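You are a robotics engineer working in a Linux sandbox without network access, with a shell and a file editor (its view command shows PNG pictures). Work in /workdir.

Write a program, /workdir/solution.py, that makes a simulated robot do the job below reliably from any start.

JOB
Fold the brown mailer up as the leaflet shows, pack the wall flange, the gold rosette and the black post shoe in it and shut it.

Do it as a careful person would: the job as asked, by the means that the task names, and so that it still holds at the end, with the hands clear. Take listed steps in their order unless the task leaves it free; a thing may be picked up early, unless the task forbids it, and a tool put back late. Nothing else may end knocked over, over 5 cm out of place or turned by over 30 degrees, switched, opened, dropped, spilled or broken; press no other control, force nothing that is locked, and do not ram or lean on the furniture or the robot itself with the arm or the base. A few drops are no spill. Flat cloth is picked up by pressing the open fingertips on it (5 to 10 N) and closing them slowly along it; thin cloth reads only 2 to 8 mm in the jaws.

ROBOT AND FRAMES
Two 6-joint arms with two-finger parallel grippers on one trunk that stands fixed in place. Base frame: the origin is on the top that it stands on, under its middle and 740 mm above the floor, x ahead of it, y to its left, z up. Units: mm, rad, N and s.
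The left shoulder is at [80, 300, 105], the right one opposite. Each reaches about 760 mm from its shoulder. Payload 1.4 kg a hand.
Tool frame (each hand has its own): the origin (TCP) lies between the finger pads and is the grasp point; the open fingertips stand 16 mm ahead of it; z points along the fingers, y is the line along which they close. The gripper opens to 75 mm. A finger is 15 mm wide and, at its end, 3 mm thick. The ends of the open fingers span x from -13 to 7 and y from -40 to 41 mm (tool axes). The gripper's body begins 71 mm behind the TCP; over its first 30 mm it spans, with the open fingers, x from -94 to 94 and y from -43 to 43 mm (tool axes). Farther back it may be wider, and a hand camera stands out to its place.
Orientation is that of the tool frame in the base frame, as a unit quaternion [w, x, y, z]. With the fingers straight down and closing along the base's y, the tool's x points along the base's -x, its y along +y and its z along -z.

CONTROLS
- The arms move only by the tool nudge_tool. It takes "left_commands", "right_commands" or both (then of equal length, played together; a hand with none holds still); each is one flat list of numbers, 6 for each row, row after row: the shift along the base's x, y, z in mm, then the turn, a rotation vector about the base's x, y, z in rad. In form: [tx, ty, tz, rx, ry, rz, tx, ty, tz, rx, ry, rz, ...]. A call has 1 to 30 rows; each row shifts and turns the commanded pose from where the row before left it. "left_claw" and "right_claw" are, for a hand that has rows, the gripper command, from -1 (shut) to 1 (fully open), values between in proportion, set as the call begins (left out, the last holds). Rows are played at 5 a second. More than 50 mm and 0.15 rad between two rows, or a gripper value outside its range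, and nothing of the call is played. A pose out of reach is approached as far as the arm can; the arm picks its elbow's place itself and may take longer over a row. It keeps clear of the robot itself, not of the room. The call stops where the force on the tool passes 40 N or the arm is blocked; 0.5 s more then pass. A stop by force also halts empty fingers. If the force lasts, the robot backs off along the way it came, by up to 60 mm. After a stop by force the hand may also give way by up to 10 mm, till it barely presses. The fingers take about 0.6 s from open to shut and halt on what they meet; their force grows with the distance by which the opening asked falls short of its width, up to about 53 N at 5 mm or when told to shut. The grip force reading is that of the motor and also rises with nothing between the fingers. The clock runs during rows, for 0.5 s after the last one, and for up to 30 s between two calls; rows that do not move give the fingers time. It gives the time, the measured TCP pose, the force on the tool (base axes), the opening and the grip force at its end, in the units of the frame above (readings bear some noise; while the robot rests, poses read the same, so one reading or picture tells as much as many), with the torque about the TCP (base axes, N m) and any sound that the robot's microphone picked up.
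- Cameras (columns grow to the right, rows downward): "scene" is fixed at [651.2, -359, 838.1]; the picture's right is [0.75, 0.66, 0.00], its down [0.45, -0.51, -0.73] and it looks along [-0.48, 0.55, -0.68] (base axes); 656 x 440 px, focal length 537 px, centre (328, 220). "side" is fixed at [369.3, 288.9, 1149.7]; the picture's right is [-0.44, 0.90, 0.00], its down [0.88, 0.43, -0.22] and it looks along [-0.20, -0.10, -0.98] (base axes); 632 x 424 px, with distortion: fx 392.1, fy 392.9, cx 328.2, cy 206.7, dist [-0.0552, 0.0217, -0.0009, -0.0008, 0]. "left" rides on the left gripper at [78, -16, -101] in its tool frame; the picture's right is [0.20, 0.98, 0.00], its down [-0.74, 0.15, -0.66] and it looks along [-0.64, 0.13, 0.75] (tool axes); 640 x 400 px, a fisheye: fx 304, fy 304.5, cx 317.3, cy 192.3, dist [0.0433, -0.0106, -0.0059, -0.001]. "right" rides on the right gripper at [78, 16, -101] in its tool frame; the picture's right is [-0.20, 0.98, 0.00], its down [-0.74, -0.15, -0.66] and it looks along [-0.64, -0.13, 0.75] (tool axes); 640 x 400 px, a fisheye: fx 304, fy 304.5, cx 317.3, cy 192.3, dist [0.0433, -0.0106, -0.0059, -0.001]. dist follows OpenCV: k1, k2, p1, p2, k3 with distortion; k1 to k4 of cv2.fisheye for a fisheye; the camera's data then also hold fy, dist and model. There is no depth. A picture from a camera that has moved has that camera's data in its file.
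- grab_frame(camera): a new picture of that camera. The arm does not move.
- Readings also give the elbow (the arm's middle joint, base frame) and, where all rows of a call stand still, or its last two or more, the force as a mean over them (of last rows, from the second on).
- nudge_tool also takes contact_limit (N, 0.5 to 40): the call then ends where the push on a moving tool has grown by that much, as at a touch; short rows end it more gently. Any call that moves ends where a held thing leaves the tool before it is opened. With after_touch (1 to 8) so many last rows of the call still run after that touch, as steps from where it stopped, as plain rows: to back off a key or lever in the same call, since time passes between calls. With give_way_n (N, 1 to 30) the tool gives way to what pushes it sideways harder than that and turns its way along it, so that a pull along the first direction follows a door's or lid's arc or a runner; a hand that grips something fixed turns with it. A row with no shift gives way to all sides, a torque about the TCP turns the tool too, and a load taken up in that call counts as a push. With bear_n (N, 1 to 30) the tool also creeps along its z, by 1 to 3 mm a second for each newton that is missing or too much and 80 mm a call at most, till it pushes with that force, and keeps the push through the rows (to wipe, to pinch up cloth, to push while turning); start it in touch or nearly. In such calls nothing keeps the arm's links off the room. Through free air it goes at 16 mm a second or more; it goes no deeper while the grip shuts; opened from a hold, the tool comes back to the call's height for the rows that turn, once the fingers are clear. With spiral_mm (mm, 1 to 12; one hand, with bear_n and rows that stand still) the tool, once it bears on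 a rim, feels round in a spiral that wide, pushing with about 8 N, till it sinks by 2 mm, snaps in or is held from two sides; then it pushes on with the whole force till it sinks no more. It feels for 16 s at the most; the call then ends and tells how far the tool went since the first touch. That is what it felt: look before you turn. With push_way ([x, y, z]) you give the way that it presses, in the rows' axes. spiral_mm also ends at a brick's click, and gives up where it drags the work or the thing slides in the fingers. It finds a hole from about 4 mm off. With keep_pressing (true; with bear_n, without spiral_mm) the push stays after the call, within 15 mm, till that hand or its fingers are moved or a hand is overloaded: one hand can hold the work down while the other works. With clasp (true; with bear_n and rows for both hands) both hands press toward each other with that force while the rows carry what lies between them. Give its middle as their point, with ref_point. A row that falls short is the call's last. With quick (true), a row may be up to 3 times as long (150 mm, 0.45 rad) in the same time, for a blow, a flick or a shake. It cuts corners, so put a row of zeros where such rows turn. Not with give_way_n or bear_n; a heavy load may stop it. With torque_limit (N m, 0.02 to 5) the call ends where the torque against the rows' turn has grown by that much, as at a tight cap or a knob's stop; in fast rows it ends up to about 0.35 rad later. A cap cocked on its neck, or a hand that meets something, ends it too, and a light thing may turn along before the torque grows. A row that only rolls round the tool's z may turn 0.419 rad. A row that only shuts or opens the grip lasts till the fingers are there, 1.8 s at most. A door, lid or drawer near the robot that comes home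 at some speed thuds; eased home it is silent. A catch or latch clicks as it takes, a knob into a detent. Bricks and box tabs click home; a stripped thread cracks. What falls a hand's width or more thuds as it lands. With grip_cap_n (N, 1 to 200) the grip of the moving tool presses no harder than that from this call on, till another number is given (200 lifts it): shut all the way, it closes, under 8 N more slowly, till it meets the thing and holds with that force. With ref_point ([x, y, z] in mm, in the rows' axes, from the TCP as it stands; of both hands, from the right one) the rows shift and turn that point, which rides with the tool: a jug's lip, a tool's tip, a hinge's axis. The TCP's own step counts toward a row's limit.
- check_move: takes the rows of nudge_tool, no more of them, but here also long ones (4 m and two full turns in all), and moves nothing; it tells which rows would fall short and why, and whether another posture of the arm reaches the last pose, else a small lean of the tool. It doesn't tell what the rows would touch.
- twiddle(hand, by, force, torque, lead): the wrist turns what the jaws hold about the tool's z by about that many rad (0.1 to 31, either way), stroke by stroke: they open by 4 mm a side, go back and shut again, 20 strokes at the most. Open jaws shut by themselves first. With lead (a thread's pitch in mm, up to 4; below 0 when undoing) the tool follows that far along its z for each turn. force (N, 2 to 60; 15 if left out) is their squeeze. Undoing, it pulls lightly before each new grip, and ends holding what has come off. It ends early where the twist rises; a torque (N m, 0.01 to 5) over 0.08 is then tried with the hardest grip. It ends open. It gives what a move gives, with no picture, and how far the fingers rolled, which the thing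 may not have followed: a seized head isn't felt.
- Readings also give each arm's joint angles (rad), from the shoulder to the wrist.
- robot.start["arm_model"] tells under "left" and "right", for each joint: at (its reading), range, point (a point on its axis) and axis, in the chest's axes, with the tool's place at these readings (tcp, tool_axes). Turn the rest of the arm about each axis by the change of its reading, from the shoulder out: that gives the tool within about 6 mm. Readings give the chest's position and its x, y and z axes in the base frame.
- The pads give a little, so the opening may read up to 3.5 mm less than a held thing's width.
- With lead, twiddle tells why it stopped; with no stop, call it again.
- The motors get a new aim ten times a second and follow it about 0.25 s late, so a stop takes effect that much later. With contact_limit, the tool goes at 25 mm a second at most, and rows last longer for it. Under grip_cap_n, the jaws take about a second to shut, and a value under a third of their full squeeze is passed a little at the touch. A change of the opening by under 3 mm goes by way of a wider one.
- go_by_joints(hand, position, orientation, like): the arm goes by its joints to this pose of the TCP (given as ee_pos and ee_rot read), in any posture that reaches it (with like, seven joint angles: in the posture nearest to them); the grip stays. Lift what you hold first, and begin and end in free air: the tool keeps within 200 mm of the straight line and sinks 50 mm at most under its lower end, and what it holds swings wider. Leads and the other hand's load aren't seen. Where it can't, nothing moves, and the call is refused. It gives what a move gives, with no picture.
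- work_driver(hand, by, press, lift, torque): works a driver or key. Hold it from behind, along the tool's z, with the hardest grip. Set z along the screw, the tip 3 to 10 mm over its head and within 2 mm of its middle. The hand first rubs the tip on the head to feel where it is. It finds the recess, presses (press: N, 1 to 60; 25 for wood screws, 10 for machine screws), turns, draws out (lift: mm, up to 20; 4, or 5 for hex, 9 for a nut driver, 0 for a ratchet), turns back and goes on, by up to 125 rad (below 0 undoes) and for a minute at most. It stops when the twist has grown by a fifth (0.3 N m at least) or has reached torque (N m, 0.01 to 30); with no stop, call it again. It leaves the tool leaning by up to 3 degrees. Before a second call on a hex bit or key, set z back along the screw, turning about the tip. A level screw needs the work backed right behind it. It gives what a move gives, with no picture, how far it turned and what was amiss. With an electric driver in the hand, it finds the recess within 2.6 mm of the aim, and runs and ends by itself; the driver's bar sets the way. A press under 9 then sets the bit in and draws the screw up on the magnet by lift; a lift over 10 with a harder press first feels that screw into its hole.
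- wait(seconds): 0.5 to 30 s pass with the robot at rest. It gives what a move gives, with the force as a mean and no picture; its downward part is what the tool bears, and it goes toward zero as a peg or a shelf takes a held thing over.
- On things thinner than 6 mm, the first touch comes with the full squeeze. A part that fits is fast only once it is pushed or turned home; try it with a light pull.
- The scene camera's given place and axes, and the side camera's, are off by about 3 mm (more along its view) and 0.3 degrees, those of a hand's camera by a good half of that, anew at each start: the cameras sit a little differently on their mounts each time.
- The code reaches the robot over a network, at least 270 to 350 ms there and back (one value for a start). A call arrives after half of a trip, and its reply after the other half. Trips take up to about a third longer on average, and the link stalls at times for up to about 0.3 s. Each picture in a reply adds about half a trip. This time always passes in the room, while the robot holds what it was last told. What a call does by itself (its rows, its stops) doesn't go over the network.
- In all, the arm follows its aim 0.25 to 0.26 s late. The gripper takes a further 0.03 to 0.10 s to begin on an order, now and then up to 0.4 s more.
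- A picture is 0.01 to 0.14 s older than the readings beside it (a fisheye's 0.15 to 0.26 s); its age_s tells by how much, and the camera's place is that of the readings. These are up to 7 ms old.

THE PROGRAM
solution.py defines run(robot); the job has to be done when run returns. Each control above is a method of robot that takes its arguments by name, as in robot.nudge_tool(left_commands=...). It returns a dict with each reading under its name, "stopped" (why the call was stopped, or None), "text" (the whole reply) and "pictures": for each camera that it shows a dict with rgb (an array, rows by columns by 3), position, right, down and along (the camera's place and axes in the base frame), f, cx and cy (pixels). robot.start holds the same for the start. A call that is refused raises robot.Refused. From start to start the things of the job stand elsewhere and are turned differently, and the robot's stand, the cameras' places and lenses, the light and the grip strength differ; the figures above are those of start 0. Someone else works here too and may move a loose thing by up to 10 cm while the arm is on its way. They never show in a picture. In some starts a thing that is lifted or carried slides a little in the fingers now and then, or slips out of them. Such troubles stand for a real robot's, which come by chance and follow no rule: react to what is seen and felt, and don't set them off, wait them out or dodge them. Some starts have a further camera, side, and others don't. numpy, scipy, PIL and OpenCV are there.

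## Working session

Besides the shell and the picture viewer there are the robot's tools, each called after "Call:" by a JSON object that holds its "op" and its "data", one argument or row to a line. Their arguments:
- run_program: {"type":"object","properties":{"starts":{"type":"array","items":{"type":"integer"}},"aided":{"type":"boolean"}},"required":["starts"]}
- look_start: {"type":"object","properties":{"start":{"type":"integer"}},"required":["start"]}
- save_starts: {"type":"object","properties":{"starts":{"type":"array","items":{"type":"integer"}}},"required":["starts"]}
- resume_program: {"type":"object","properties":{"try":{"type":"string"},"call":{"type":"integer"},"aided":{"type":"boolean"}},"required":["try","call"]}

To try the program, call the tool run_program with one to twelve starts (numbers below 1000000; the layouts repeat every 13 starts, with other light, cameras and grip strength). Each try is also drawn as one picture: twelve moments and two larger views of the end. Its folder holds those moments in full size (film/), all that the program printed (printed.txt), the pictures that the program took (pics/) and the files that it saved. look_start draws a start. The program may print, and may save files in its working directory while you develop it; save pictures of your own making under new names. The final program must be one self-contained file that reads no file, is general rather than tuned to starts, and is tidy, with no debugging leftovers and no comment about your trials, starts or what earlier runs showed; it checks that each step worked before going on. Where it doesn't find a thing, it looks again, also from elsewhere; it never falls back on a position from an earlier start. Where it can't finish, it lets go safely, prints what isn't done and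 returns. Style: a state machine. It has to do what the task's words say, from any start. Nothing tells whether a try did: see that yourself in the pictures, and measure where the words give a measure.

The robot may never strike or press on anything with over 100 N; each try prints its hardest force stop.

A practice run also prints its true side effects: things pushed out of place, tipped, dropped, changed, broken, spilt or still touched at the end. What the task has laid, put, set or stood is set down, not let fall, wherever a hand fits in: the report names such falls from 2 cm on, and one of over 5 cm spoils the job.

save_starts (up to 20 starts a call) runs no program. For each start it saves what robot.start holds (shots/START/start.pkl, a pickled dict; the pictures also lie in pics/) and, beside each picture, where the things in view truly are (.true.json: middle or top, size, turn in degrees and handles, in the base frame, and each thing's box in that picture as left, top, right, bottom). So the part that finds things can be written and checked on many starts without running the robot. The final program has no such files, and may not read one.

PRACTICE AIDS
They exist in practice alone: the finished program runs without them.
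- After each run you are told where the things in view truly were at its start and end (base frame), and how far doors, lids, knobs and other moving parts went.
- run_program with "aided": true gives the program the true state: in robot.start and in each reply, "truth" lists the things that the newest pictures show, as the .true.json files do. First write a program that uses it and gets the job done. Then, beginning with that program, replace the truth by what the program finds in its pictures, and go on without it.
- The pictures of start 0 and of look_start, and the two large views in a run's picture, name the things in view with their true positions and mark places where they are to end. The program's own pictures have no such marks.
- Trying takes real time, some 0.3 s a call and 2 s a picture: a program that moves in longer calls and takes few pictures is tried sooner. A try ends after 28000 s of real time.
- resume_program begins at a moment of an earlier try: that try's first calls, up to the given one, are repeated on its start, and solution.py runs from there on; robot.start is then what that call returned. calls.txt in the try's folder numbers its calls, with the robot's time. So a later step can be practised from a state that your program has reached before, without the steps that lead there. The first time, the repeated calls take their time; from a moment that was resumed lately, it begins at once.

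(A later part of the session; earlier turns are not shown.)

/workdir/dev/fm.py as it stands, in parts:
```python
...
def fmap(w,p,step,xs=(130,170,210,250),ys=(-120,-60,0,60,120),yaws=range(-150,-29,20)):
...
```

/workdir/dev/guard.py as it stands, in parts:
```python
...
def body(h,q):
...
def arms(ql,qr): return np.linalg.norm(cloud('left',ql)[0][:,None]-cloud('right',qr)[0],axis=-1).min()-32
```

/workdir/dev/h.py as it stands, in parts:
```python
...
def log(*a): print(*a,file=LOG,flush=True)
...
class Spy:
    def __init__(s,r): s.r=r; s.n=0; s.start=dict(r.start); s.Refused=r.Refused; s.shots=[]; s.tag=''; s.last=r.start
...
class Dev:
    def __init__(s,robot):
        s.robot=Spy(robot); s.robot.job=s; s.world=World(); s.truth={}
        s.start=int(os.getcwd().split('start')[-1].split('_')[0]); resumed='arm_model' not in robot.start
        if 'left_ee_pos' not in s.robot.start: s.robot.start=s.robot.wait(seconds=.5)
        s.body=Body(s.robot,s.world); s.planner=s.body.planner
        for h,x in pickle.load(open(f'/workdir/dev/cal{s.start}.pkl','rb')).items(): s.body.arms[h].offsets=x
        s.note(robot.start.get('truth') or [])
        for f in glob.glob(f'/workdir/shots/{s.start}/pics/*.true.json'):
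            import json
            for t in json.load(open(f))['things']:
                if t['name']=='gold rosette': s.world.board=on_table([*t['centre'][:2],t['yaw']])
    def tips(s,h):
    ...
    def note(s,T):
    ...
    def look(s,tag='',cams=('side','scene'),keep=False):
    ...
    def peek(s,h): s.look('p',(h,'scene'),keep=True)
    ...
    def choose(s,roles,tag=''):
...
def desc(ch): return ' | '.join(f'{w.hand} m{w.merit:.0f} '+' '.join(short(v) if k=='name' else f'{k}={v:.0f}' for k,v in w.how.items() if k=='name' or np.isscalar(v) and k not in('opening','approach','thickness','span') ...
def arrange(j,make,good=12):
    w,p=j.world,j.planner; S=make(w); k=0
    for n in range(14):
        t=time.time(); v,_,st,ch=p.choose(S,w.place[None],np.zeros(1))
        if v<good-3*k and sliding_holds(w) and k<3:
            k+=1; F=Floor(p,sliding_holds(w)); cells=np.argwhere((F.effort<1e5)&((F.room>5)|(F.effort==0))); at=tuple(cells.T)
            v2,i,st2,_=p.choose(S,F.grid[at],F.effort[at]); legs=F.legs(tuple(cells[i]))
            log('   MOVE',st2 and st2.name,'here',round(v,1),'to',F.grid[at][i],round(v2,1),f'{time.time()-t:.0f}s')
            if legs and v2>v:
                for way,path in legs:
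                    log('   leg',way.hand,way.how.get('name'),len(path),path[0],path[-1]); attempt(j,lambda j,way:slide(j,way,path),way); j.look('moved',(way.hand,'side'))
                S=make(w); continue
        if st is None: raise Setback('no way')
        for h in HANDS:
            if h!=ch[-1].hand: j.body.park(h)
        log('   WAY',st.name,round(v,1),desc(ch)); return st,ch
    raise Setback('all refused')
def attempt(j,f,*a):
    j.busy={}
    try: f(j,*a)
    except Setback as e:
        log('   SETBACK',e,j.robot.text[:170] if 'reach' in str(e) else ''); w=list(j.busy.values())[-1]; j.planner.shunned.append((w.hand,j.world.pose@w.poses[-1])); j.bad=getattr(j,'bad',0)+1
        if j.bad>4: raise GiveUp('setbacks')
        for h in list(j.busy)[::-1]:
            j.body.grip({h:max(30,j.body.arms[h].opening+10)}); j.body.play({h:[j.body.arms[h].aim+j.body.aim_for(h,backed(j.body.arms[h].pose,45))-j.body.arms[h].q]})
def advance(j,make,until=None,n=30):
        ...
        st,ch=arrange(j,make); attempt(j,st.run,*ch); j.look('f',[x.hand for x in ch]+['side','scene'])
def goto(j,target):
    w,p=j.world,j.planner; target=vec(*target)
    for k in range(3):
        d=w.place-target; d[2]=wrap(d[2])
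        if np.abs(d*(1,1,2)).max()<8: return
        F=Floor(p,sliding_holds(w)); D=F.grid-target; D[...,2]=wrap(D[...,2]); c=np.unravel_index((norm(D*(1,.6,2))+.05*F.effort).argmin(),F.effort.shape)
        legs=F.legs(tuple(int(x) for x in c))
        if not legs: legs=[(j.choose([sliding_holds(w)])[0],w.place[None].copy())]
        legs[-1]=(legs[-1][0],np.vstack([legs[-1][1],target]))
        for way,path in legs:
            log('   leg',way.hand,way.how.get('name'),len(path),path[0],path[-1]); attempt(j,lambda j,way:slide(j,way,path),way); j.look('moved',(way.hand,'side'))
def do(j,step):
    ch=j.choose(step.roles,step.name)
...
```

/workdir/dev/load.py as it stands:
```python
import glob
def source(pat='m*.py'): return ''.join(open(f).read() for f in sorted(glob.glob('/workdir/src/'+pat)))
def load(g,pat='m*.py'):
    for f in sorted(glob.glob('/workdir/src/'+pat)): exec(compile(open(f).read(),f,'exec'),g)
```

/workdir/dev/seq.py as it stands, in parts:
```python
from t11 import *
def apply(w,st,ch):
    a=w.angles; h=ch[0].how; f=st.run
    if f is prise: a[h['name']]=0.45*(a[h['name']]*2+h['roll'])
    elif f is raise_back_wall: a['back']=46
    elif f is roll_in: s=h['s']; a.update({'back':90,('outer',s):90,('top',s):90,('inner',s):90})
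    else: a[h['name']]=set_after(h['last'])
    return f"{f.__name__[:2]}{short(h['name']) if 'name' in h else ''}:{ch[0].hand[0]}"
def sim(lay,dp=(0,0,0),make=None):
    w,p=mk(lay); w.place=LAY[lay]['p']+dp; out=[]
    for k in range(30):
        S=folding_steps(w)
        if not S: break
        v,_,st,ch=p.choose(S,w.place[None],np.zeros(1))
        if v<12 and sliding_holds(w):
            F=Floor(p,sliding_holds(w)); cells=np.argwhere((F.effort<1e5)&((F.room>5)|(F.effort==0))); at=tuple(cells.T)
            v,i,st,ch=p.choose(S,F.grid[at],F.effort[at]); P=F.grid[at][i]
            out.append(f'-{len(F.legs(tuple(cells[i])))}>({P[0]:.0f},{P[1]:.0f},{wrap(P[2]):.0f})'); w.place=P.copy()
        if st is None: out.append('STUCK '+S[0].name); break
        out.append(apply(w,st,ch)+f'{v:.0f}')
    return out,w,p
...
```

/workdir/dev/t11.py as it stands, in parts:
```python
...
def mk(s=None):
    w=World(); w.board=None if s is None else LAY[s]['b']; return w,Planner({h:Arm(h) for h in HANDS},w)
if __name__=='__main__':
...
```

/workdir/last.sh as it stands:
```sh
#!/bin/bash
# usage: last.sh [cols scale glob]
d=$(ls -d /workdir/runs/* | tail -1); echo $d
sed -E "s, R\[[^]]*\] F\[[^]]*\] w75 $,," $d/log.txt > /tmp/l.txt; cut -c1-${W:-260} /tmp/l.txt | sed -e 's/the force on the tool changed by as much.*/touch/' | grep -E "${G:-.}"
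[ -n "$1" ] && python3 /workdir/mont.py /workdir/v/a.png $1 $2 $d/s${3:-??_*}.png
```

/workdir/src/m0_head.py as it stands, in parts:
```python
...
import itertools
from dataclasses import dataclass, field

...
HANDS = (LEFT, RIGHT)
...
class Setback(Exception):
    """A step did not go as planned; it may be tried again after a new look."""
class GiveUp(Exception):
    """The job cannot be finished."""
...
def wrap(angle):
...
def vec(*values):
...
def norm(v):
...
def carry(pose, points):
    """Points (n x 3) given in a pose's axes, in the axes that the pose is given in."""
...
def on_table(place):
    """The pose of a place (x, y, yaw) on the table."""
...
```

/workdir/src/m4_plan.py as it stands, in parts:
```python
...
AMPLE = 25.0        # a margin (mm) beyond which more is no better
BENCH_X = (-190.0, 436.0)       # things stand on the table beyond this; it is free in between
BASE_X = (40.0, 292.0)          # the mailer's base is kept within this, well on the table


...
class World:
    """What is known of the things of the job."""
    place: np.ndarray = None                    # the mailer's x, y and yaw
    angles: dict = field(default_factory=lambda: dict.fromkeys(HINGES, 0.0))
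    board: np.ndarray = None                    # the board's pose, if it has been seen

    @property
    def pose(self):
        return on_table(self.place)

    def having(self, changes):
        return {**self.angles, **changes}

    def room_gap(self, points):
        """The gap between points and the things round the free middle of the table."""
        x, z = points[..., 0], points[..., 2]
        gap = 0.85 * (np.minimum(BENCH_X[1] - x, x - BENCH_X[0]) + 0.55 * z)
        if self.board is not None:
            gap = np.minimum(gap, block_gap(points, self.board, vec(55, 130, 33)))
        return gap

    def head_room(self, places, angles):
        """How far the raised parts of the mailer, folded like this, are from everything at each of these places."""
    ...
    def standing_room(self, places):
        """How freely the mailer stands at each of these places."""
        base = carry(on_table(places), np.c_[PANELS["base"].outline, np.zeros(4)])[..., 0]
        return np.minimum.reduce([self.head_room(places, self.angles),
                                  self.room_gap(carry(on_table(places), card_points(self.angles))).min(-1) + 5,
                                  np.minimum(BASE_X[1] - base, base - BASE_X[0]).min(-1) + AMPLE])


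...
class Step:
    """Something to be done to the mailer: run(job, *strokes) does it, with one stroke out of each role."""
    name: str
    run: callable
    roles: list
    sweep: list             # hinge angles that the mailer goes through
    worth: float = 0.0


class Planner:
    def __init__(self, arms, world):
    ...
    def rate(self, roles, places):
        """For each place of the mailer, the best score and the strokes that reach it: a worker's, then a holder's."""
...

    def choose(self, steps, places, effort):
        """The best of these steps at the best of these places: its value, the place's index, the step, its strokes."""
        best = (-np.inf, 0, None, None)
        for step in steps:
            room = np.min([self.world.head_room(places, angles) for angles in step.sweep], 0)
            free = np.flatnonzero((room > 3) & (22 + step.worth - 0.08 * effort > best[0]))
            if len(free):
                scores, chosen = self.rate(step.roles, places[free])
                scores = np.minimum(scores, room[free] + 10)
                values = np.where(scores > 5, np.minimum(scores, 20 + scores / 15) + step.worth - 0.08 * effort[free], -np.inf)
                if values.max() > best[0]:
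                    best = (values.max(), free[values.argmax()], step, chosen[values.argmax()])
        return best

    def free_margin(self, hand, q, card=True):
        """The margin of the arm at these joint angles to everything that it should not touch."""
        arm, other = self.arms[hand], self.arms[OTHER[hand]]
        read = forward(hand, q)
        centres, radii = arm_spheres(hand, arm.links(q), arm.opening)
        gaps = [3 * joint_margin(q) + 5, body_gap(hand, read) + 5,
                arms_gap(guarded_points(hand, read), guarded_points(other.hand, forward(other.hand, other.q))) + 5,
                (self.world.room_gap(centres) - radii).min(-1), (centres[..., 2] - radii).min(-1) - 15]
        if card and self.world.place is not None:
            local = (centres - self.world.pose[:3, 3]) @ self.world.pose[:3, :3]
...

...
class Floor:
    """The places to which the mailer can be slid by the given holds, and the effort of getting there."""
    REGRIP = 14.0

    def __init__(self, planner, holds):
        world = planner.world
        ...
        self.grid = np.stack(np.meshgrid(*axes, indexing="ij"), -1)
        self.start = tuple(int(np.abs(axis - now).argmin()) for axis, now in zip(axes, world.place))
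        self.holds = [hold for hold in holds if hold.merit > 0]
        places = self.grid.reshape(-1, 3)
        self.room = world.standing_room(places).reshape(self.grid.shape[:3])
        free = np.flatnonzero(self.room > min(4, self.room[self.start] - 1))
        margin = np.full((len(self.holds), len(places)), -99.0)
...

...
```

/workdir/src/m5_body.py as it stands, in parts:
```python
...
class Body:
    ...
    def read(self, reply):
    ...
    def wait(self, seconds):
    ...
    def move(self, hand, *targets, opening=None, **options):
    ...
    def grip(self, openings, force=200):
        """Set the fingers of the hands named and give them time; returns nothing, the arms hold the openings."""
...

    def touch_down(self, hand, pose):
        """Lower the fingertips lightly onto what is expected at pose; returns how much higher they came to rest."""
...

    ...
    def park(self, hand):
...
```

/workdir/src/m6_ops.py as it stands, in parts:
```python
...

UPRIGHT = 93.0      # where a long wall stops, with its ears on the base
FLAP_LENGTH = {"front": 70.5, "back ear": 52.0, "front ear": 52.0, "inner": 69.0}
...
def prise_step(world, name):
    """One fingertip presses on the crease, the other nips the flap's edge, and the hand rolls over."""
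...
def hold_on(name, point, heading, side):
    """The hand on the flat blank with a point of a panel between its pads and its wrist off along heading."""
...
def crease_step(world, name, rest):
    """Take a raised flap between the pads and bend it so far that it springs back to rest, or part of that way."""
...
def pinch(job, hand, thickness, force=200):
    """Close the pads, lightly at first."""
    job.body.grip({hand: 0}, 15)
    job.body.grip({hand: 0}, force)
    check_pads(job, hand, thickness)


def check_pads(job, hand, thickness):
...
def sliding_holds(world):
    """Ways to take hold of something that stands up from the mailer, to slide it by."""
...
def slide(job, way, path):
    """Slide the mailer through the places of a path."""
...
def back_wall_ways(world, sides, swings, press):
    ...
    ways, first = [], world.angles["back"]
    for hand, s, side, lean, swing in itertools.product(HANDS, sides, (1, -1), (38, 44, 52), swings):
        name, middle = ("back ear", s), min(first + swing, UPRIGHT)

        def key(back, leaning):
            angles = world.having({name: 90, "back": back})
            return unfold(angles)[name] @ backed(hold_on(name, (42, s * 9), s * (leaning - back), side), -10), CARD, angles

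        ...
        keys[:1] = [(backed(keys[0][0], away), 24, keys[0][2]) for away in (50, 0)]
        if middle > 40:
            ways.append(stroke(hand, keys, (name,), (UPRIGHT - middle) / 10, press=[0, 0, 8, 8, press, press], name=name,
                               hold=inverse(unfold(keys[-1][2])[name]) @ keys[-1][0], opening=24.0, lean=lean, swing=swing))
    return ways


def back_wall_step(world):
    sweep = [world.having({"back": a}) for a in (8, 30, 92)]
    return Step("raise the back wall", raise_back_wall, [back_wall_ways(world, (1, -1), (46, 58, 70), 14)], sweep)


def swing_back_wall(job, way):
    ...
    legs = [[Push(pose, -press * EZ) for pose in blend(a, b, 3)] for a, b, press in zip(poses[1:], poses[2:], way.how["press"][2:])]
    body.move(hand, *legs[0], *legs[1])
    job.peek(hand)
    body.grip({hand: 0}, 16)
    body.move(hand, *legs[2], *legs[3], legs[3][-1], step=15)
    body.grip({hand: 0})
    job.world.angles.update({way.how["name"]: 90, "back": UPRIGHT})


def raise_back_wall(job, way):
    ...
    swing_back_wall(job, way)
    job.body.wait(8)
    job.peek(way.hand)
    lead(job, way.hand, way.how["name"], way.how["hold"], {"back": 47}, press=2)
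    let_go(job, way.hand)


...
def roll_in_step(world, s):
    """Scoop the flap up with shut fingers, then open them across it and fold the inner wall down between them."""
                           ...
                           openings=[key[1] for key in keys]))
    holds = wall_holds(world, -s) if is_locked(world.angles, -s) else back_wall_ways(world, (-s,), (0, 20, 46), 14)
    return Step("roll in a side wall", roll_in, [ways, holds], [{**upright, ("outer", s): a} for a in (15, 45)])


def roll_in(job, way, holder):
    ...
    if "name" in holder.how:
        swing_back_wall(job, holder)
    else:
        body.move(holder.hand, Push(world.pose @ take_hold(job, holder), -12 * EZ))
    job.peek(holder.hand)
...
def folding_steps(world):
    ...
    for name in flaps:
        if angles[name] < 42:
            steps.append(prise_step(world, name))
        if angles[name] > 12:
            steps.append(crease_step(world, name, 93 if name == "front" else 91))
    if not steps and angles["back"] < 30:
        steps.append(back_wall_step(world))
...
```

View /workdir/v/a.png

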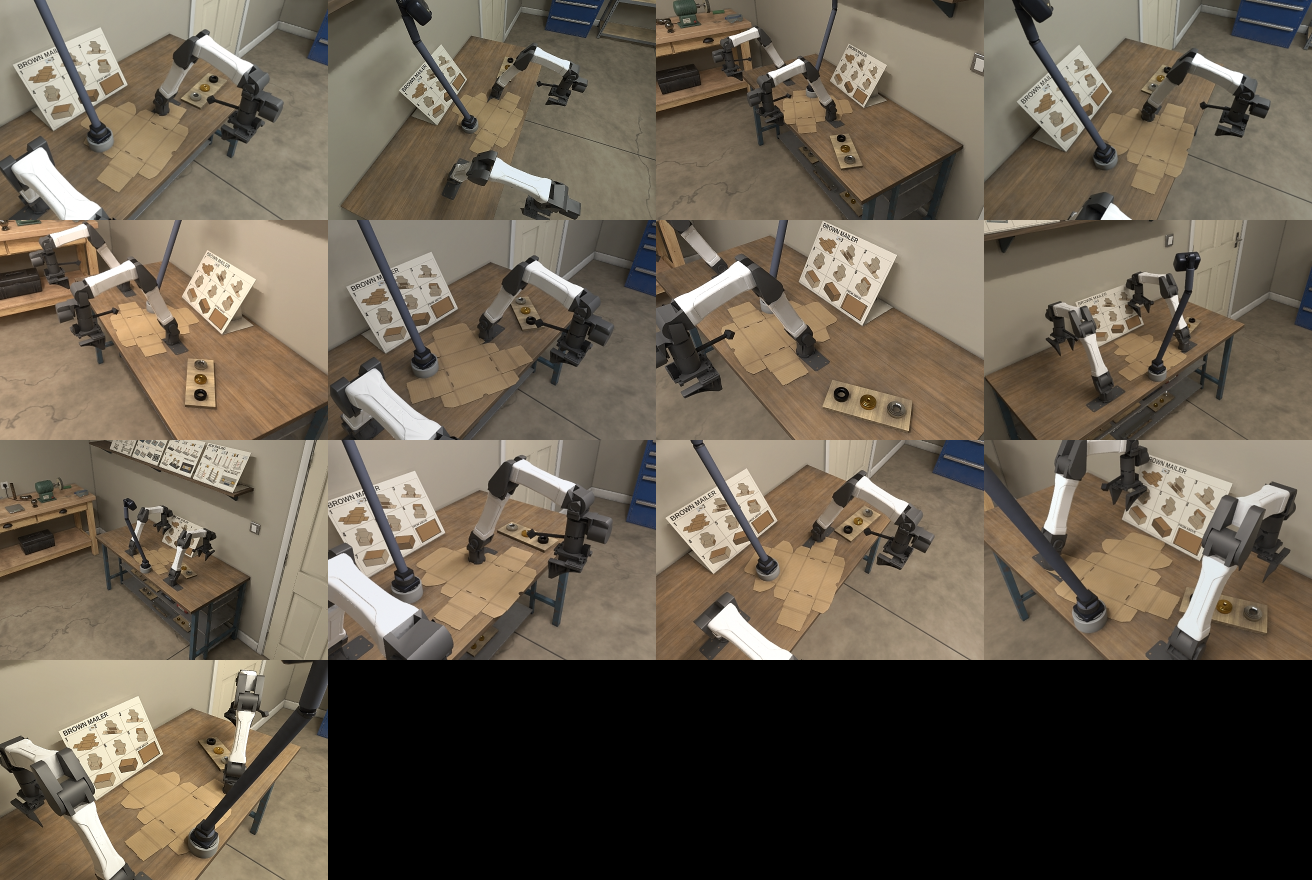

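```bash
cd /workdir; python3 - <<'E'
s=open('src/m0_head.py').read()
s=s.replace("from dataclasses import dataclass, field","from dataclasses import dataclass, field, replace")
open('src/m0_head.py','w').write(s)
s=open('src/m4_plan.py').read()
s=s.replace('''BENCH_X = (-190.0, 436.0)       # things stand on the table beyond this; it is free in between
BASE_X = (40.0, 292.0)          # the mailer's base is kept within this, well on the table
''','''BASE_X = (40.0, 292.0)          # the mailer's base is kept within this, well on the table
''')
s=s.replace('''    board: np.ndarray = None                    # the board's pose, if it has been seen
''','''    board: np.ndarray = None                    # the board's pose, if it has been seen
    free_x: tuple = (-190.0, 436.0)             # no leaflet stands between these
''')
s=s.replace("np.minimum(BENCH_X[1] - x, x - BENCH_X[0])","np.minimum(self.free_x[1] - x, x - self.free_x[0])")
s=s.replace('''        base = carry(on_table(places), np.c_[PANELS["base"].outline, np.zeros(4)])[..., 0]
''','''        support = np.vstack([PANELS["base"].outline, (0, 56 + 50 * (self.angles["back"] < 30))])
        base = carry(on_table(places), np.c_[support, np.zeros(5)])[..., 0]
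''')
s=s.replace('''    worth: float = 0.0
''','''    worth: float = 0.0
    outcome: dict = None    # the hinge angles with which the mailer must then get on to the station
    station: tuple = None
''')
a=s.index("    def choose(self"); b=s.index("    def free_margin")
s=s[:a]+'''    def choose(self, steps, slide=True):
        """The best of these steps at the best place: its value, the step, its strokes and the slides that lead there."""
        floor = Floor(self, sliding_holds(self.world) if slide else [])
        cells = np.argwhere((floor.effort < 1e5) & ((floor.room > 5) | (floor.effort == 0)))
        best, onward = (-np.inf, None, None, []), {}
        for step in steps:
            effort = floor.effort + 25 * (floor.effort > 0)
            if step.station is not None:
                key = tuple(step.outcome.values())
                if key not in onward:
                    later = replace(self.world, angles=step.outcome)
                    onward[key] = np.minimum(Floor(Planner(self.arms, later), sliding_holds(later), step.station).effort, 250)
                effort = effort + onward[key]
            effort = effort[tuple(cells.T)]
            for batch in np.array_split(np.argsort(effort), len(cells) // 250 + 1):
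                batch = batch[22 + step.worth - 0.08 * effort[batch] > best[0]]
                places = floor.grid[tuple(cells[batch].T)]
                room = np.min([self.world.head_room(places, angles) for angles in step.sweep], 0)
                batch, places, room = batch[room > 3], places[room > 3], room[room > 3]
                if len(batch):
                    scores, chosen = self.rate(step.roles, places)
                    scores = np.minimum(scores, room + 10)
                    values = np.where(scores > 5, np.minimum(scores, 20 + scores / 15) + step.worth - 0.08 * effort[batch], -np.inf)
                    if values.max() > best[0]:
                        best = (values.max(), step, chosen[values.argmax()], floor.legs(tuple(cells[batch[values.argmax()]])))
        return best

'''+s[b:]
s=s.replace('''    """The places to which the mailer can be slid by the given holds, and the effort of getting there."""''','''    """The places to which the mailer can be slid by the given holds, and the effort of getting there from origin."""''')
s=s.replace("def __init__(self, planner, holds):","def __init__(self, planner, holds, origin=None):")
s=s.replace('''        self.start = tuple(int(np.abs(axis - now).argmin()) for axis, now in zip(axes, world.place))
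''','')
s=s.replace('''        free = np.flatnonzero(self.room > min(''','''        off = self.grid - (world.place if origin is None else origin)
        off = norm(off[..., :2]) + np.abs(wrap(off[..., 2])) + (0 if origin is None else 100 * (self.room < 5))
        self.start = np.unravel_index(off.argmin(), off.shape)
        free = np.flatnonzero(self.room > min(''')
open('src/m4_plan.py','w').write(s)
s=open('src/m6_ops.py').read()
s=s.replace('''UPRIGHT = 93.0 ''','''LID_STATION = (130, 0, -90)         # where the back wall is best raised
MAIN_STATION = (225, 0, -90)        # and where both hands reach all of the mailer
UPRIGHT = 93.0 ''')
s=s.replace('''        if angles[name] < 42:
            steps.append(prise_step(world, name))
        if angles[name] > 12:
            steps.append(crease_step(world, name, 93 if name == "front" else 91))
''','''        onward = dict(outcome=world.having({name: 86.0}), station=LID_STATION)
        if angles[name] < 42:
            steps.append(replace(prise_step(world, name), **onward))
        if angles[name] > 12:
            steps.append(replace(crease_step(world, name, 93 if name == "front" else 91), **onward))
''')
s=s.replace('''    if not steps and angles["back"] < 30:''','''    if "front" in flaps and sliding_holds(world):
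        steps = [step for step in steps if step.outcome["front"] > 80]
    if not steps and angles["back"] < 30:''')
open('src/m6_ops.py','w').write(s)
s=open('dev/h.py').read()
a=s.index("def arrange"); b=s.index("def attempt")
s=s[:a]+'''def arrange(j,make):
    w,p=j.world,j.planner
    for n in range(5):
        t=time.time(); v,st,ch,legs=p.choose(make(w),n<3)
        if st is None: raise Setback('no way')
        if not legs: break
        log('   MOVE',st.name,'to',legs[-1][1][-1],round(v,1),f'{time.time()-t:.0f}s')
        for way,path in legs:
            log('   leg',way.hand,way.how.get('name'),len(path),path[0],path[-1]); attempt(j,lambda j,way:slide(j,way,path),way); j.look('moved',(way.hand,'side'))
            d=w.place-path[-1]
            if norm(vec(d[0],d[1],2*wrap(d[2])))>25: break
    for h in HANDS:
        if h!=ch[-1].hand: j.body.park(h)
    log('   WAY',st.name,round(v,1),desc(ch),f'{time.time()-t:.0f}s'); return st,ch
'''+s[b:]
s=s.replace("""                if t['name']=='gold rosette': s.world""","""                if t['name']=='leaflet' and t['centre'][0]>0: s.world.free_x=(-400,436)
                if t['name']=='gold rosette': s.world""")
s=s.replace("        s.note(robot.start.get('truth') or [])\n","        s.note(robot.start.get('truth') or []); s.world.free_x=(-190,700)\n")
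a=s.index("def goto"); b=s.index("def do(")
s=s[:a]+'''def goto(j,target):
    w,p=j.world,j.planner; target=vec(*target)
    for k in range(2):
        d=w.place-target; d[2]=wrap(d[2])
        if np.abs(d*(1,1,2)).max()<10: return
        F=Floor(p,sliding_holds(w)); D=F.grid-target; D[...,2]=wrap(D[...,2]); D=norm(D*(1,.6,2)); c=np.unravel_index((D+.05*F.effort).argmin(),F.effort.shape)
        if D[c]>25: raise GiveUp(('no path',F.grid[c]))
        legs=F.legs(c) or [(j.choose([sliding_holds(w)])[0],w.place[None].copy())]
        legs[-1]=(legs[-1][0],np.vstack([legs[-1][1],target]))
        for way,path in legs:
            log('   leg',way.hand,way.how.get('name'),len(path),path[0],path[-1]); attempt(j,lambda j,way:slide(j,way,path),way); j.look('moved',(way.hand,'side'))
'''+s[b:]
open('dev/h.py','w').write(s)
s=open('dev/t11.py').read()
s=s.replace("w=World(); w.board","w=World(); w.free_x=(-400,436) if s in(7,8,11,12,None) else (-190,700); w.board")
open('dev/t11.py','w').write(s)
s=open('dev/seq.py').read()
a=s.index("        v,_,st,ch=p.choose"); b=s.index("        if st is None")
s=s[:a]+'''        if S[0].name==STOP: break
        v,st,ch,legs=p.choose(S)
        if legs: P=legs[-1][1][-1]; out.append(f'-{len(legs)}>({P[0]:.0f},{P[1]:.0f},{wrap(P[2]):.0f})'); w.place=P.copy()
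'''+s[b:]
s=s.replace("def apply","STOP=os.environ.get('STOP','fold in a front ear')\ndef apply").replace("out.append(apply(w,st,ch)+f'{v:.0f}')","sc=p.rate(st.roles,w.place[None])[0][0]; out.append(apply(w,st,ch)+f'{sc:.0f}')")
open('dev/seq.py','w').write(s)
E
cd dev; export OMP_NUM_THREADS=1 OPENBLAS_NUM_THREADS=1; (timeout 560 python3 seq.py 12 7 8 11 9 10 > /tmp/a.txt 2>&1 &) ; timeout 560 python3 seq.py 0 1 2 3 4 5 6; sleep 5; cat /tmp/a.txt
```

```text
0 [130. 130.  99.] prfront:l27 crfront:l15 -1>(184,-134,-153) crfront:r21 prLBe:r22 -1>(130,-2,-93) prRBe:l23 crRBe:r17 crRBe:l19 crLBe:l17 crLBe:r19 raRBe:r6 78s
1 [143.  98.  81.] prfront:r25 crfront:r14 -1>(179,131,-27) crfront:l21 prRBe:l22 -1>(125,-1,-87) prLBe:r24 crLBe:l17 crLBe:r19 crRBe:r17 crRBe:l19 raLBe:l6 74s
2 [150. 129.  65.] prfront:r22 crfront:r17 -1>(186,129,-31) crfront:l21 prRBe:l22 -1>(132,-3,-91) prLBe:r27 crLBe:l17 crLBe:r19 crRBe:r17 crRBe:l19 raRBe:r6 68s
3 [183. 190.  95.] prfront:l27 crfront:l10 -1>(237,124,95) crfront:l21 prLBe:l22 -1>(201,157,-121) crLBe:l21 prRBe:l27 -1>(129,-8,-85) crRBe:r17 crRBe:l19 raLBe:l6 62s
4 [144. 111.  84.] prfront:r27 crfront:r15 -1>(180,111,-24) crfront:l21 prRBe:l25 -1>(126,12,-96) prLBe:r27 crLBe:l17 crLBe:r19 crRBe:r17 crRBe:l19 -1>(126,-21,-96) raRBe:r6 67s
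5 [152. 105.  64.] prfront:r23 crfront:r17 -1>(188,138,-32) crfront:l21 prRBe:l22 -1>(134,6,-92) prLBe:r27 crLBe:l17 crLBe:r19 crRBe:r17 crRBe:l19 raRBe:r6 64s
6 [136. 138.  83.] prfront:r25 crfront:r14 -1>(190,138,-25) crfront:l21 prRBe:l22 -1>(136,6,-85) prLBe:r26 crLBe:l17 crRBe:r17 crRBe:l19 crLBe:r17 raLBe:l6 79s
12 [132. -75. -97.] prLBe:r27 prRBe:r25 crLBe:l15 -1>(168,-108,-133) prfront:r27 prfront:r27 crfront:r17 crfront:r16 -1>(114,-9,-85) crLBe:r19 crRBe:r17 crRBe:l19 raLBe:l6 72s
7 [ 115. -113.  -91.] prLBe:r27 prRBe:r17 crLBe:l15 -1>(169,-80,-139) prfront:r27 crfront:l10 crfront:r11 -1>(133,-14,-91) crLBe:r19 crRBe:r17 crRBe:l19 raRBe:r6 59s
8 [ 136.  109. -100.] prLBe:l27 crLBe:l17 -2>(154,307,176) prfront:l27 -2>(190,109,140) crfront:l17 crfront:r17 -1>(190,43,32) prRBe:l27 crRBe:l21 -1>(208,43,68) crLBe:l10 STUCK raise the back wall 41s
11 [140.  79. -74.] prRBe:l27 prLBe:l24 crRBe:r15 -1>(158,79,-50) prfront:l23 crfront:r7 -1>(176,46,-38) crfront:l17 -1>(122,13,-86) crRBe:l19 crLBe:l16 crLBe:r19 raLBe:l6 51s
9 [184. 225.  94.] prfront:l23 prfront:l21 crfront:l15 -1>(238,126,94) crfront:l21 prLBe:l21 -1>(166,126,-134) crLBe:l21 prRBe:l27 -1>(130,-6,-86) crRBe:r17 crRBe:l19 raLBe:l6 66s
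10 [169.  93. 106.] prLBe:l24 prfront:l27 crfront:l15 -1>(187,-72,-146) crfront:r20 -1>(133,-6,-86) prRBe:l27 crRBe:r17 crRBe:l19 crLBe:l17 crLBe:r17 raLBe:l6 68s
```

```bash
cd /workdir; sed -i 's/hold_on(name, (42, s \* 9)/hold_on(name, (42, s * 6)/' src/m6_ops.py
cat > solution.py <<'E'
import sys; sys.path.insert(0,'/workdir/dev')
from h import *
@guarded
def run(j):
    j.look('a')
    advance(j,folding_steps,'fold in a front ear',14)
E
sed -i 's/        if names\[-3:\].count(names\[-1\]).*/        if names[-5:].count(names[-1])>4 or abs(j.truth["brown mailer"]["tilt"])>8: raise GiveUp("no progress")/' dev/h.py
```

```text
(no output)
```

Call:
{"op": "resume_program", "data": {
  "try": "036_start12",
  "call": 82,
  "aided": true
}}

```text
start 12: the program ran to its end; ended at 609 s after 191 calls; force stops 0; side effects: none; picture: runs/045_start12/film.png
truly, at the start (base frame, mm): brown mailer middle [132.0, -75.0, 2.0], turned -97.0 degrees; wall flange middle [171.0, -455.0, 24.0], turned -122.0 degrees; brown mailer inside top [136.0, -76.0, 3.0], turned -97.0 degrees; gold rosette middle [243.0, -500.0, 24.0], turned -122.0 degrees; black post shoe middle [315.0, -545.0, 23.0], turned -122.0 degrees; order board middle [243.0, -500.0, 8.0], turned -122.0 degrees; brown mailer left lid wing middle [326.0, 16.0, 2.0], turned to 0.0 degrees (shut 90.0, open 0.0); brown mailer left inner wall middle [157.0, 134.0, 2.0], turned to 0.0 degrees (shut 90.0, open 0.0); brown mailer left back ear middle [236.0, 33.0, 2.0], turned to 0.0 degrees (shut 90.0, open 0.0); brown mailer left wall top middle [152.0, 96.0, 2.0], turned to 0.0 degrees (shut 90.0, open 0.0); brown mailer left outer wall middle [148.0, 58.0, 2.0], turned to -0.0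 degrees (shut 90.0, open 0.0); brown mailer right inner wall middle [108.0, -285.0, 2.0], turned to 0.0 degrees (shut 90.0, open 0.0); brown mailer right wall top middle [112.0, -247.0, 2.0], turned to 0.0 degrees (shut 90.0, open 0.0); brown mailer lid middle [314.0, -97.0, 2.0], turned to -0.0 degrees (shut 90.0, open 0.0); brown mailer tuck flap middle [400.0, -107.0, 2.0], turned to -0.0 degrees (shut 90.0, open 0.0); leaflet middle [540.0, -106.0, 133.0], turned -89.0 degrees
truly, at the end (base frame, mm): brown mailer middle [109.0, 17.0, 2.0], turned -82.0 degrees; wall flange middle [171.0, -455.0, 24.0], turned -122.0 degrees; brown mailer inside top [113.0, 17.0, 3.0], turned -82.0 degrees; gold rosette middle [243.0, -500.0, 24.0], turned -122.0 degrees; black post shoe middle [315.0, -545.0, 23.0], turned -122.0 degrees; brown mailer right back ear middle [184.0, -69.0, 44.0], turned to 89.5 degrees (shut 90.0, open 0.0); brown mailer right lid wing middle [266.0, -75.0, 93.0], turned to 0.6 degrees (shut 90.0, open 0.0); brown mailer right outer wall middle [128.0, -116.0, 2.0], turned to 0.0 degrees (shut 90.0, open 0.0); brown mailer right front ear middle [63.0, -111.0, 35.0], turned to -12.6 degrees (shut 90.0, open 0.0); brown mailer back wall middle [189.0, 28.0, 28.0], turned to 47.0 degrees (shut 90.0, open 0.0); brown mailer right wall top middle [134.0, -154.0, 2.0], turned to 0.0 degrees (shut 90.0, open 0.0); brown mailer lid middle [251.0, 37.0, 93.0], turned to -0.3 degrees (shut 90.0, open 0.0); brown mailer front wall middle [51.0, 8.0, 37.0], turned to 86.8 degrees (shut 90.0, open 0.0); brown mailer right inner wall middle [139.0, -192.0, 2.0], turned to -0.0 degrees (shut 90.0, open 0.0); brown mailer tuck flap middle [309.0, 46.0, 157.0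], turned to 0.0 degrees (shut 90.0, open 0.0); brown mailer left back ear middle [156.0, 123.0, 44.0], turned to 81.3 degrees (shut 90.0, open 0.0)
truly, parts that move: brown mailer left lid wing turns from 90 (shut) to 0 (open) degrees: 0 at the start, 0 to 0.6 on the way, 0.6 at the end; brown mailer left inner wall turns from 90 (shut) to 0 (open) degrees: 0 at the start, -0.1 to 0 on the way, -0 at the end; brown mailer left back ear turns from 90 (shut) to 0 (open) degrees: 0 at the start, 0 to 86 on the way, 81.3 at the end; brown mailer left wall top turns from 90 (shut) to 0 (open) degrees: 0 at the start, -0.1 to 0 on the way, 0 at the end; brown mailer left outer wall turns from 90 (shut) to 0 (open) degrees: -0 at the start, -0 to 1 on the way, 0.1 at the end; brown mailer right inner wall turns from 90 (shut) to 0 (open) degrees: 0 at the start, 0 to 0 on the way, -0 at the end; brown mailer right wall top turns from 90 (shut) to 0 (open) degrees: 0 at the start, 0 to 0.1 on the way, 0 at the end; brown mailer lid turns from 90 (shut) to 0 (open) degrees: -0 at the start, -0.3 to 0.3 on the way, -0.3 at the end
```

```bash
cd /workdir; G='STATE [0-9]* [fpms]|WAY|MOVE|SETB|STOP' W=170 ./last.sh;  W=200 ./last.sh | sed -n '/WAY raise/,$p' | grep -v STATE
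```

```text
/workdir/runs/045_start12
   MOVE prise up the front to [ 150. -121.  228.] 15.7 5s
   STATE 14 moved [ 151. -124. -131.] tilt 0  RBe=16 LBe=86
   MOVE prise up the front to [187. -91. 217.] 13.4 4s
   STATE 26 moved [ 187.  -93. -142.] tilt 0  RBe=16? LBe=85
   WAY prise up the front 19.1 right m24 front roll=46 [-78. -93.   3.] 11s
   STATE 41 f [ 188.  -94. -142.] tilt 0  front=9 RBe=16 LBe=85
   WAY prise up the front 19.2 right m24 front roll=46 [-45. -93.   3.] 3s
   STATE 55 f [ 188.  -94. -142.] tilt 0  front=30 RBe=16 LBe=85
   WAY fold the front 15.4 left m14 front first=56 last=108 [-45. -97.  19.] 16s
   STATE 70 f [ 188.  -93. -142.] tilt 0  front=60 RBe=16? LBe=85
   WAY fold the front 19.8 right m18 front first=86 last=156 [ 45. -83.  37.] 12s
   STATE 85 f [ 190.  -96. -142.] tilt 0  front=87 RFe=-13 RBe=16 LFe=-13 LBe=85
   MOVE fold the back ear to [118.   3. -94.] 13.4 5s
   STATE 98 moved [119.  -9. -94.] tilt 0  front=87 RFe=-13? RBe=16 LFe=-13 LBe=83
   MOVE fold the back ear to [119.  24. -82.] 14.3 4s
   STATE 109 moved [118.  18. -82.] tilt 0  front=86 RFe=-13? RBe=16? LFe=-13 LBe=81
   WAY fold the back ear 17.5 right m15 RBe first=52 last=108 [135.  86.  10.] 8s
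   STATE 124 f [116.  20. -82.] tilt 0  front=86 RFe=-13 RBe=61 LFe=-13? LBe=81
   WAY fold the back ear 19.3 left m17 RBe first=87 last=152 [112.  86.  21.] 9s
   STATE 140 f [118.  19. -81.] tilt 0  front=86 RFe=-13 RBe=90 LFe=-13? LBe=81
   WAY raise the back wall 15.0 left m13 LBe lean=44 swing=70 [-95.  76.  34.] 3s
   SETBACK the stroke is out of reach left hand would fall short: row 5, 6 (row 5: the arm would meet the robot's body; short by 15.0 mm and 0.035 rad; no clear posture r
   STATE 148 f [118.  19. -81.] tilt 0  front=86? RFe=-13? RBe=90 LFe=-13 LBe=81
   WAY raise the back wall 13.7 right m12 RBe lean=44 swing=58 [95. 78. 34.] 6s
   STATE 158 p [105.  16. -82.] tilt 0  front=94 back=27 RFe=-13 RBe=90 LFe=-13? LBe=81
   STATE 164 p [105.  16. -82.] tilt 0  front=94 back=30 RFe=-13 RBe=90 LFe=-13? LBe=81
   STATE 170 f [106.  18. -82.] tilt 0  front=92 back=7 RFe=-13 RBe=89 LFe=-13? LBe=81
   WAY raise the back wall 7.8 right m7 RBe lean=44 swing=58 [95. 72. 36.] 3s
   STATE 179 p [106.  17. -82.] tilt 0  front=90 back=64 RFe=-13 RBe=89 LFe=-13? LBe=81
   STATE 185 p [107.  17. -82.] tilt 0  front=90 back=92 RFe=-13 RBe=89 LFe=-13? LBe=81
   STATE 191 f [109.  17. -82.] tilt 0  front=87 back=47 RFe=-13 RBe=90 LFe=-13? LBe=81
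   WAY raise the back wall 15.0 left m13 LBe lean=44 swing=70 [-95.  76.  34.] 3s
141 L (-104,98,75.3)(-80,98,75.1) up(0.01,0.43,0.90) F(2,1,-0) w23.7 g0 
   SETBACK the stroke is out of reach left hand would fall short: row 5, 6 (row 5: the arm would meet the robot's body; short by 15.0 mm and 0.035 rad; no clear posture reaches the last pose from here
144 L (-109,97,75.3)(-75,97,75.1) up(0.01,0.43,0.90) F(0,1,-0) w33.8 g0 
145 L (-104,122,110.3)(-70,122,111.3) up(-0.03,0.40,0.91) F(-3,-2,-1) w33.8 g0 
149 L (-400,266,147.1)(-368,277,147.1) up(0.14,-0.40,0.91) F(-1,2,2) w33.8 g0 
   WAY raise the back wall 13.7 right m12 RBe lean=44 swing=58 [95. 78. 34.] 6s
150 R (84,92,82.0)(108,92,81.7) up(0.01,0.23,0.97) F(2,-2,-0) w23.8 g0 
153 R (87,80,34.7)(110,80,34.5) up(0.00,0.23,0.97) F(0,0,1) w23.8 g0 
154 R (96,80,34.8)(98,80,34.8) up(0.01,0.23,0.97) F(-1,-1,0) w2.7 g14 
155 R (96,80,34.8)(98,80,34.8) up(0.01,0.23,0.97) F(-0,-0,-0) w2.7 g15 
156 R (95,51,43.0)(98,51,43.0) up(-0.00,-0.73,0.68) F(2,5,9) w2.8 g15 
159 R (95,51,42.9)(98,51,42.8) up(-0.00,-0.73,0.69) F(0,3,8) w2.5 g15 
160 R (96,47,39.0)(99,47,39.0) up(-0.02,-0.79,0.61) F(1,5,18) w2.8 g14 
161 R (97,47,39.0)(99,47,39.0) up(-0.02,-0.79,0.61) F(1,5,18) w2.5 g14 
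165 R (94,54,32.1)(96,54,32.1) up(0.00,-0.02,1.00) F(2,1,-2) w2.6 g15 
166 R (84,47,33.1)(110,47,33.3) up(-0.01,0.01,1.00) F(1,-0,-0) w25.9 g0 
167 R (84,48,75.4)(110,48,75.4) up(-0.00,0.00,1.00) F(1,-1,-1) w25.9 g0 
   WAY raise the back wall 7.8 right m7 RBe lean=44 swing=58 [95. 72. 36.] 3s
171 R (83,84,84.8)(107,84,84.6) up(0.01,0.23,0.97) F(0,-2,-0) w24.3 g0 
174 R (85,74,38.0)(109,74,37.7) up(0.01,0.23,0.97) F(-1,2,0) w24.3 g0 
175 R (94,73,36.0)(97,73,35.9) up(0.01,0.24,0.97) F(-0,-0,-0) w2.7 g19 
176 R (95,73,36.0)(96,73,35.9) up(0.01,0.24,0.97) F(-1,0,0) w1.6 g57 
177 R (94,34,35.8)(96,34,35.8) up(0.01,-0.69,0.73) F(1,0,10) w1.6 g57 
180 R (94,33,35.6)(96,33,35.6) up(0.01,-0.69,0.73) F(1,-1,10) w2.4 g20 
181 R (95,18,14.2)(98,18,14.1) up(0.01,-0.69,0.73) F(0,-1,12) w2.7 g17 
182 R (95,18,14.2)(97,18,14.1) up(0.01,-0.69,0.73) F(-0,-1,13) w2.2 g57 
186 R (95,43,36.1)(97,43,36.1) up(0.01,0.02,1.00) F(1,-1,0) w1.9 g57 
187 R (83,43,35.0)(109,43,34.9) up(0.00,0.03,1.00) F(1,-1,-0) w25.7 g0 
188 R (84,46,78.8)(110,46,78.6) up(0.01,0.02,1.00) F(0,0,-1) w25.7 g0 
```

```bash
cd /workdir; grep -E ' w[0-9]\.[0-9] g' runs/045_start12/log.txt | awk '{printf "%s%s %s %s; ", $1,$2,$(NF-1),$NF}'; echo; sed -n '/^23[4-9]/p;/^24[0-3]/p' runs/045_start12/calls.txt | cut -c1-260; grep -E '^25[6-8]' runs/045_start12/calls.txt | cut -c1-260
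```

```text
8R w2.5 g15; 9R w2.3 g35; 10R w2.3 g36; 20L w2.4 g19; 21L w2.1 g33; 22L w2.1 g33; 61L w2.8 g14; 62L w2.8 g14; 63L w2.9 g14; 65L w2.9 g14; 76R w2.6 g19; 77R w2.4 g57; 78R w3.8 g57; 80R w2.2 g57; 92L w2.4 g13; 93L w2.3 g34; 94L w2.3 g35; 103L w2.9 g20; 104L w2.3 g34; 105L w2.3 g33; 115R w4.6 g17; 116R w1.9 g57; 117R w1.9 g57; 119R w1.9 g57; 131L w2.5 g18; 132L w2.1 g57; 133L w2.1 g57; 135L w2.1 g58; 154R w2.7 g14; 155R w2.7 g15; 156R w2.8 g15; 159R w2.5 g15; 160R w2.8 g14; 161R w2.5 g14; 165R w2.6 g15; 175R w2.7 g19; 176R w1.6 g57; 177R w1.6 g57; 180R w2.4 g20; 181R w2.7 g17; 182R w2.2 g57; 186R w1.9 g57; 
234 538.2 s check_move
235 539.6 s nudge_tool
236 542.1 s nudge_tool
237 543.6 s nudge_tool
238 546.8 s nudge_tool
239 547.2 s grab_frame
240 547.7 s grab_frame
241 549.4 s nudge_tool
242 551.9 s nudge_tool
243 553.4 s nudge_tool
256 577.7 s nudge_tool
257 580.4 s nudge_tool
258 581.9 s nudge_tool
```

```bash
cd /workdir; python3 - <<'E'
s=open('src/m6_ops.py').read()
s=s.replace('''    for hand, s, side, lean, swing in itertools.product(HANDS, sides, (1, -1), (38, 44, 52), swings):
        name, middle = ("back ear", s), min(first + swing, UPRIGHT)
''','''    spots = ((42, 24), (41, 35), (38, 46))      # out from the wall, up from the wall's crease
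    for hand, s, side, lean, swing, (out, up) in itertools.product(HANDS, sides, (1, -1), (38, 44, 52), swings, spots):
        name, middle = ("back ear", s), min(first + swing, UPRIGHT)
''')
s=s.replace("hold_on(name, (42, s * 6), s * (leaning - back), side)","hold_on(name, (out, s * (29.5 - up)), s * (leaning - back), side)")
s=s.replace("        if middle > 40:\n","        if out * sin(middle) - up * cos(middle) > 13:\n")
s=s.replace("lean=lean, swing=swing))","lean=lean, swing=swing, up=up))")
s=s.replace("(46, 58, 70), 14)","(50, 60, 70), 14)").replace("(0, 20, 46), 14)","(10, 25, 46), 14)")
s=s.replace('''    job.body.grip({hand: 0}, 15)
    job.body.grip({hand: 0}, force)
    check_pads(job, hand, thickness)
''','''    job.body.grip({hand: 0}, 15)
    job.body.squeeze(hand, force)
    check_pads(job, hand, thickness)
''')
s=s.replace("    body.grip({hand: 0})\n    job.world.angles.update({way.how","    job.world.angles.update({way.how")
s=s.replace('''    job.body.wait(8)
    job.peek(way.hand)
''','''    job.body.wait(7)
    job.body.squeeze(way.hand)
''')
s=s.replace("    body.move(hand, *legs[0], *legs[1])\n    job.peek(hand)\n","    body.move(hand, *legs[0], *legs[1])\n")
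s=s.replace("        swing_back_wall(job, holder)\n","        swing_back_wall(job, holder)\n        body.squeeze(holder.hand)\n")
open('src/m6_ops.py','w').write(s)
s=open('src/m5_body.py').read()
s=s.replace('''    def touch_down(''','''    def squeeze(self, hand, force=200):
        """Shut the fingers on what is between them, and once more if the motor does not take up the force."""
        self.grip({hand: 0}, force)
        if self.reply[hand + "_grip_force"] < 0.6 * min(force, 45):
            self.grip({hand: self.arms[hand].opening + 4}, force)
            self.grip({hand: 0}, force)

    def touch_down(''')
open('src/m5_body.py','w').write(s)
E
cd dev; cat > t17.py <<'E'
from fm import *
w,p=mk(12); w.angles.update({'front':87,('back ear',1):88,('back ear',-1):86})
fmap(w,p,back_wall_step(w),xs=(110,130),yaws=range(-130,-49,20))
w.angles.update({'back':46,('front ear',1):88,('front ear',-1):86,('inner',1):25,('inner',-1):25})
S=roll_in_step(w,1)
for r in S.roles: fmap(w,p,replace(S,roles=[r]),xs=(170,200,230,260),yaws=range(-130,-49,20))
fmap(w,p,S,xs=(170,200,230,260),yaws=range(-130,-49,20))
E
python3 t17.py
```

```text
raise the back wall    yaw [-130, -110, -90, -70, -50] y (-120, -60, 0, 60, 120)
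110  #  #  #  #  # |  # 12  #  #  # |  #  # 16  #  # |  #  #  # 12  # |  #  #  #  #  #
130  #  4  #  #  # |  # 18 14  #  # |  #  . 19  .  # |  #  # 14 18  # |  #  #  #  4  #
   [130.   0. -90.] 19 left m17 LBe lean=52 swing=70 up=46 [-95.  99.  30.]
   [ 130.  -60. -110.] 18 right m16 LBe lean=44 swing=60 up=35 [-95.  89.  33.]
   [130.  60. -70.] 18 left m16 RBe lean=44 swing=60 up=35 [95. 89. 33.]
roll in a side wall    yaw [-130, -110, -90, -70, -50] y (-120, -60, 0, 60, 120)
170  #  #  .  #  # |  #  #  .  .  . |  #  #  .  #  . |  .  . 16  #  # |  #  5 22  #  #
200  #  #  .  .  # |  #  #  .  .  . |  .  .  .  .  6 |  .  5 20  #  # |  # 19 19  #  #
230  #  #  #  #  # |  #  #  #  #  # |  .  .  7 12 22 |  #  #  #  #  # |  #  #  #  #  #
260  #  #  #  #  # |  #  #  #  #  # |  #  #  #  #  # |  #  #  #  #  # |  #  #  #  #  #
   [230. 120. -90.] 22 right m20 s=1 low=45 high=45 early=0 tilt=30 [250.   2.   6.]
   [170.   0. -50.] 22 right m20 s=1 low=45 high=45 early=30 tilt=30 [250.   2.   6.]
   [200.   0. -70.] 20 right m18 s=1 low=45 high=35 early=0 tilt=30 [250.   2.   6.]
roll in a side wall    yaw [-130, -110, -90, -70, -50] y (-120, -60, 0, 60, 120)
170  #  # 14  #  # |  #  # 14  .  . |  #  # 15  #  . | 12  .  .  #  # |  #  .  .  #  #
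200  #  # 12  .  # |  #  # 14  .  . |  .  . 15 15  . | 14  2  .  #  # |  #  1  .  #  #
230  #  #  #  #  # |  #  #  #  #  # | 14 14 15 15  . |  #  #  #  #  # |  #  #  #  #  #
260  #  #  #  #  # |  #  #  #  #  # |  #  #  #  #  # |  #  #  #  #  # |  #  #  #  #  #
   [170.   0. -90.] 15 left m13 LBe lean=44 swing=46 up=46 [-95.  61.  51.]
   [230.  60. -90.] 15 left m13 LBe lean=44 swing=46 up=46 [-95.  61.  51.]
   [200.   0. -90.] 15 left m13 LBe lean=44 swing=46 up=46 [-95.  61.  51.]
roll in a side wall    yaw [-130, -110, -90, -70, -50] y (-120, -60, 0, 60, 120)
170  #  #  .  #  # |  #  #  .  .  . |  #  #  .  #  . |  .  .  .  #  # |  #  .  .  #  #
200  #  #  .  .  # |  #  #  .  .  . |  .  .  .  .  . |  .  2  .  #  # |  #  .  .  #  #
230  #  #  #  #  # |  #  #  #  #  # |  .  .  7 12  . |  #  #  #  #  # |  #  #  #  #  #
260  #  #  #  #  # |  #  #  #  #  # |  #  #  #  #  # |  #  #  #  #  # |  #  #  #  #  #
   [230.  60. -90.] 12 right m17 s=1 low=30 high=45 early=0 tilt=30 [250.   2.   6.] | left m13 LBe lean=44 swing=46 up=46 [-95.  61.  51.]
   [230.   0. -90.] 7 right m17 s=1 low=30 high=45 early=0 tilt=30 [250.   2.   6.] | left m7 LBe lean=52 swing=46 up=46 [-95.  62.  51.]
   [200. -60. -70.] 2 right m16 s=1 low=45 high=25 early=15 tilt=30 [250.   2.   6.] | left m7 LBe lean=52 swing=46 up=46 [-95.  62.  51.]
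```

```bash
cd /workdir; cat > solution.py <<'E'
import sys; sys.path.insert(0,'/workdir/dev')
from h import *
@guarded
def run(j):
    j.look('a')
    goto(j,(225,0,-90))
    advance(j,folding_steps,'roll in a side wall',10)
    goto(j,(230,55,-90))
E
```

```text
(no output)
```

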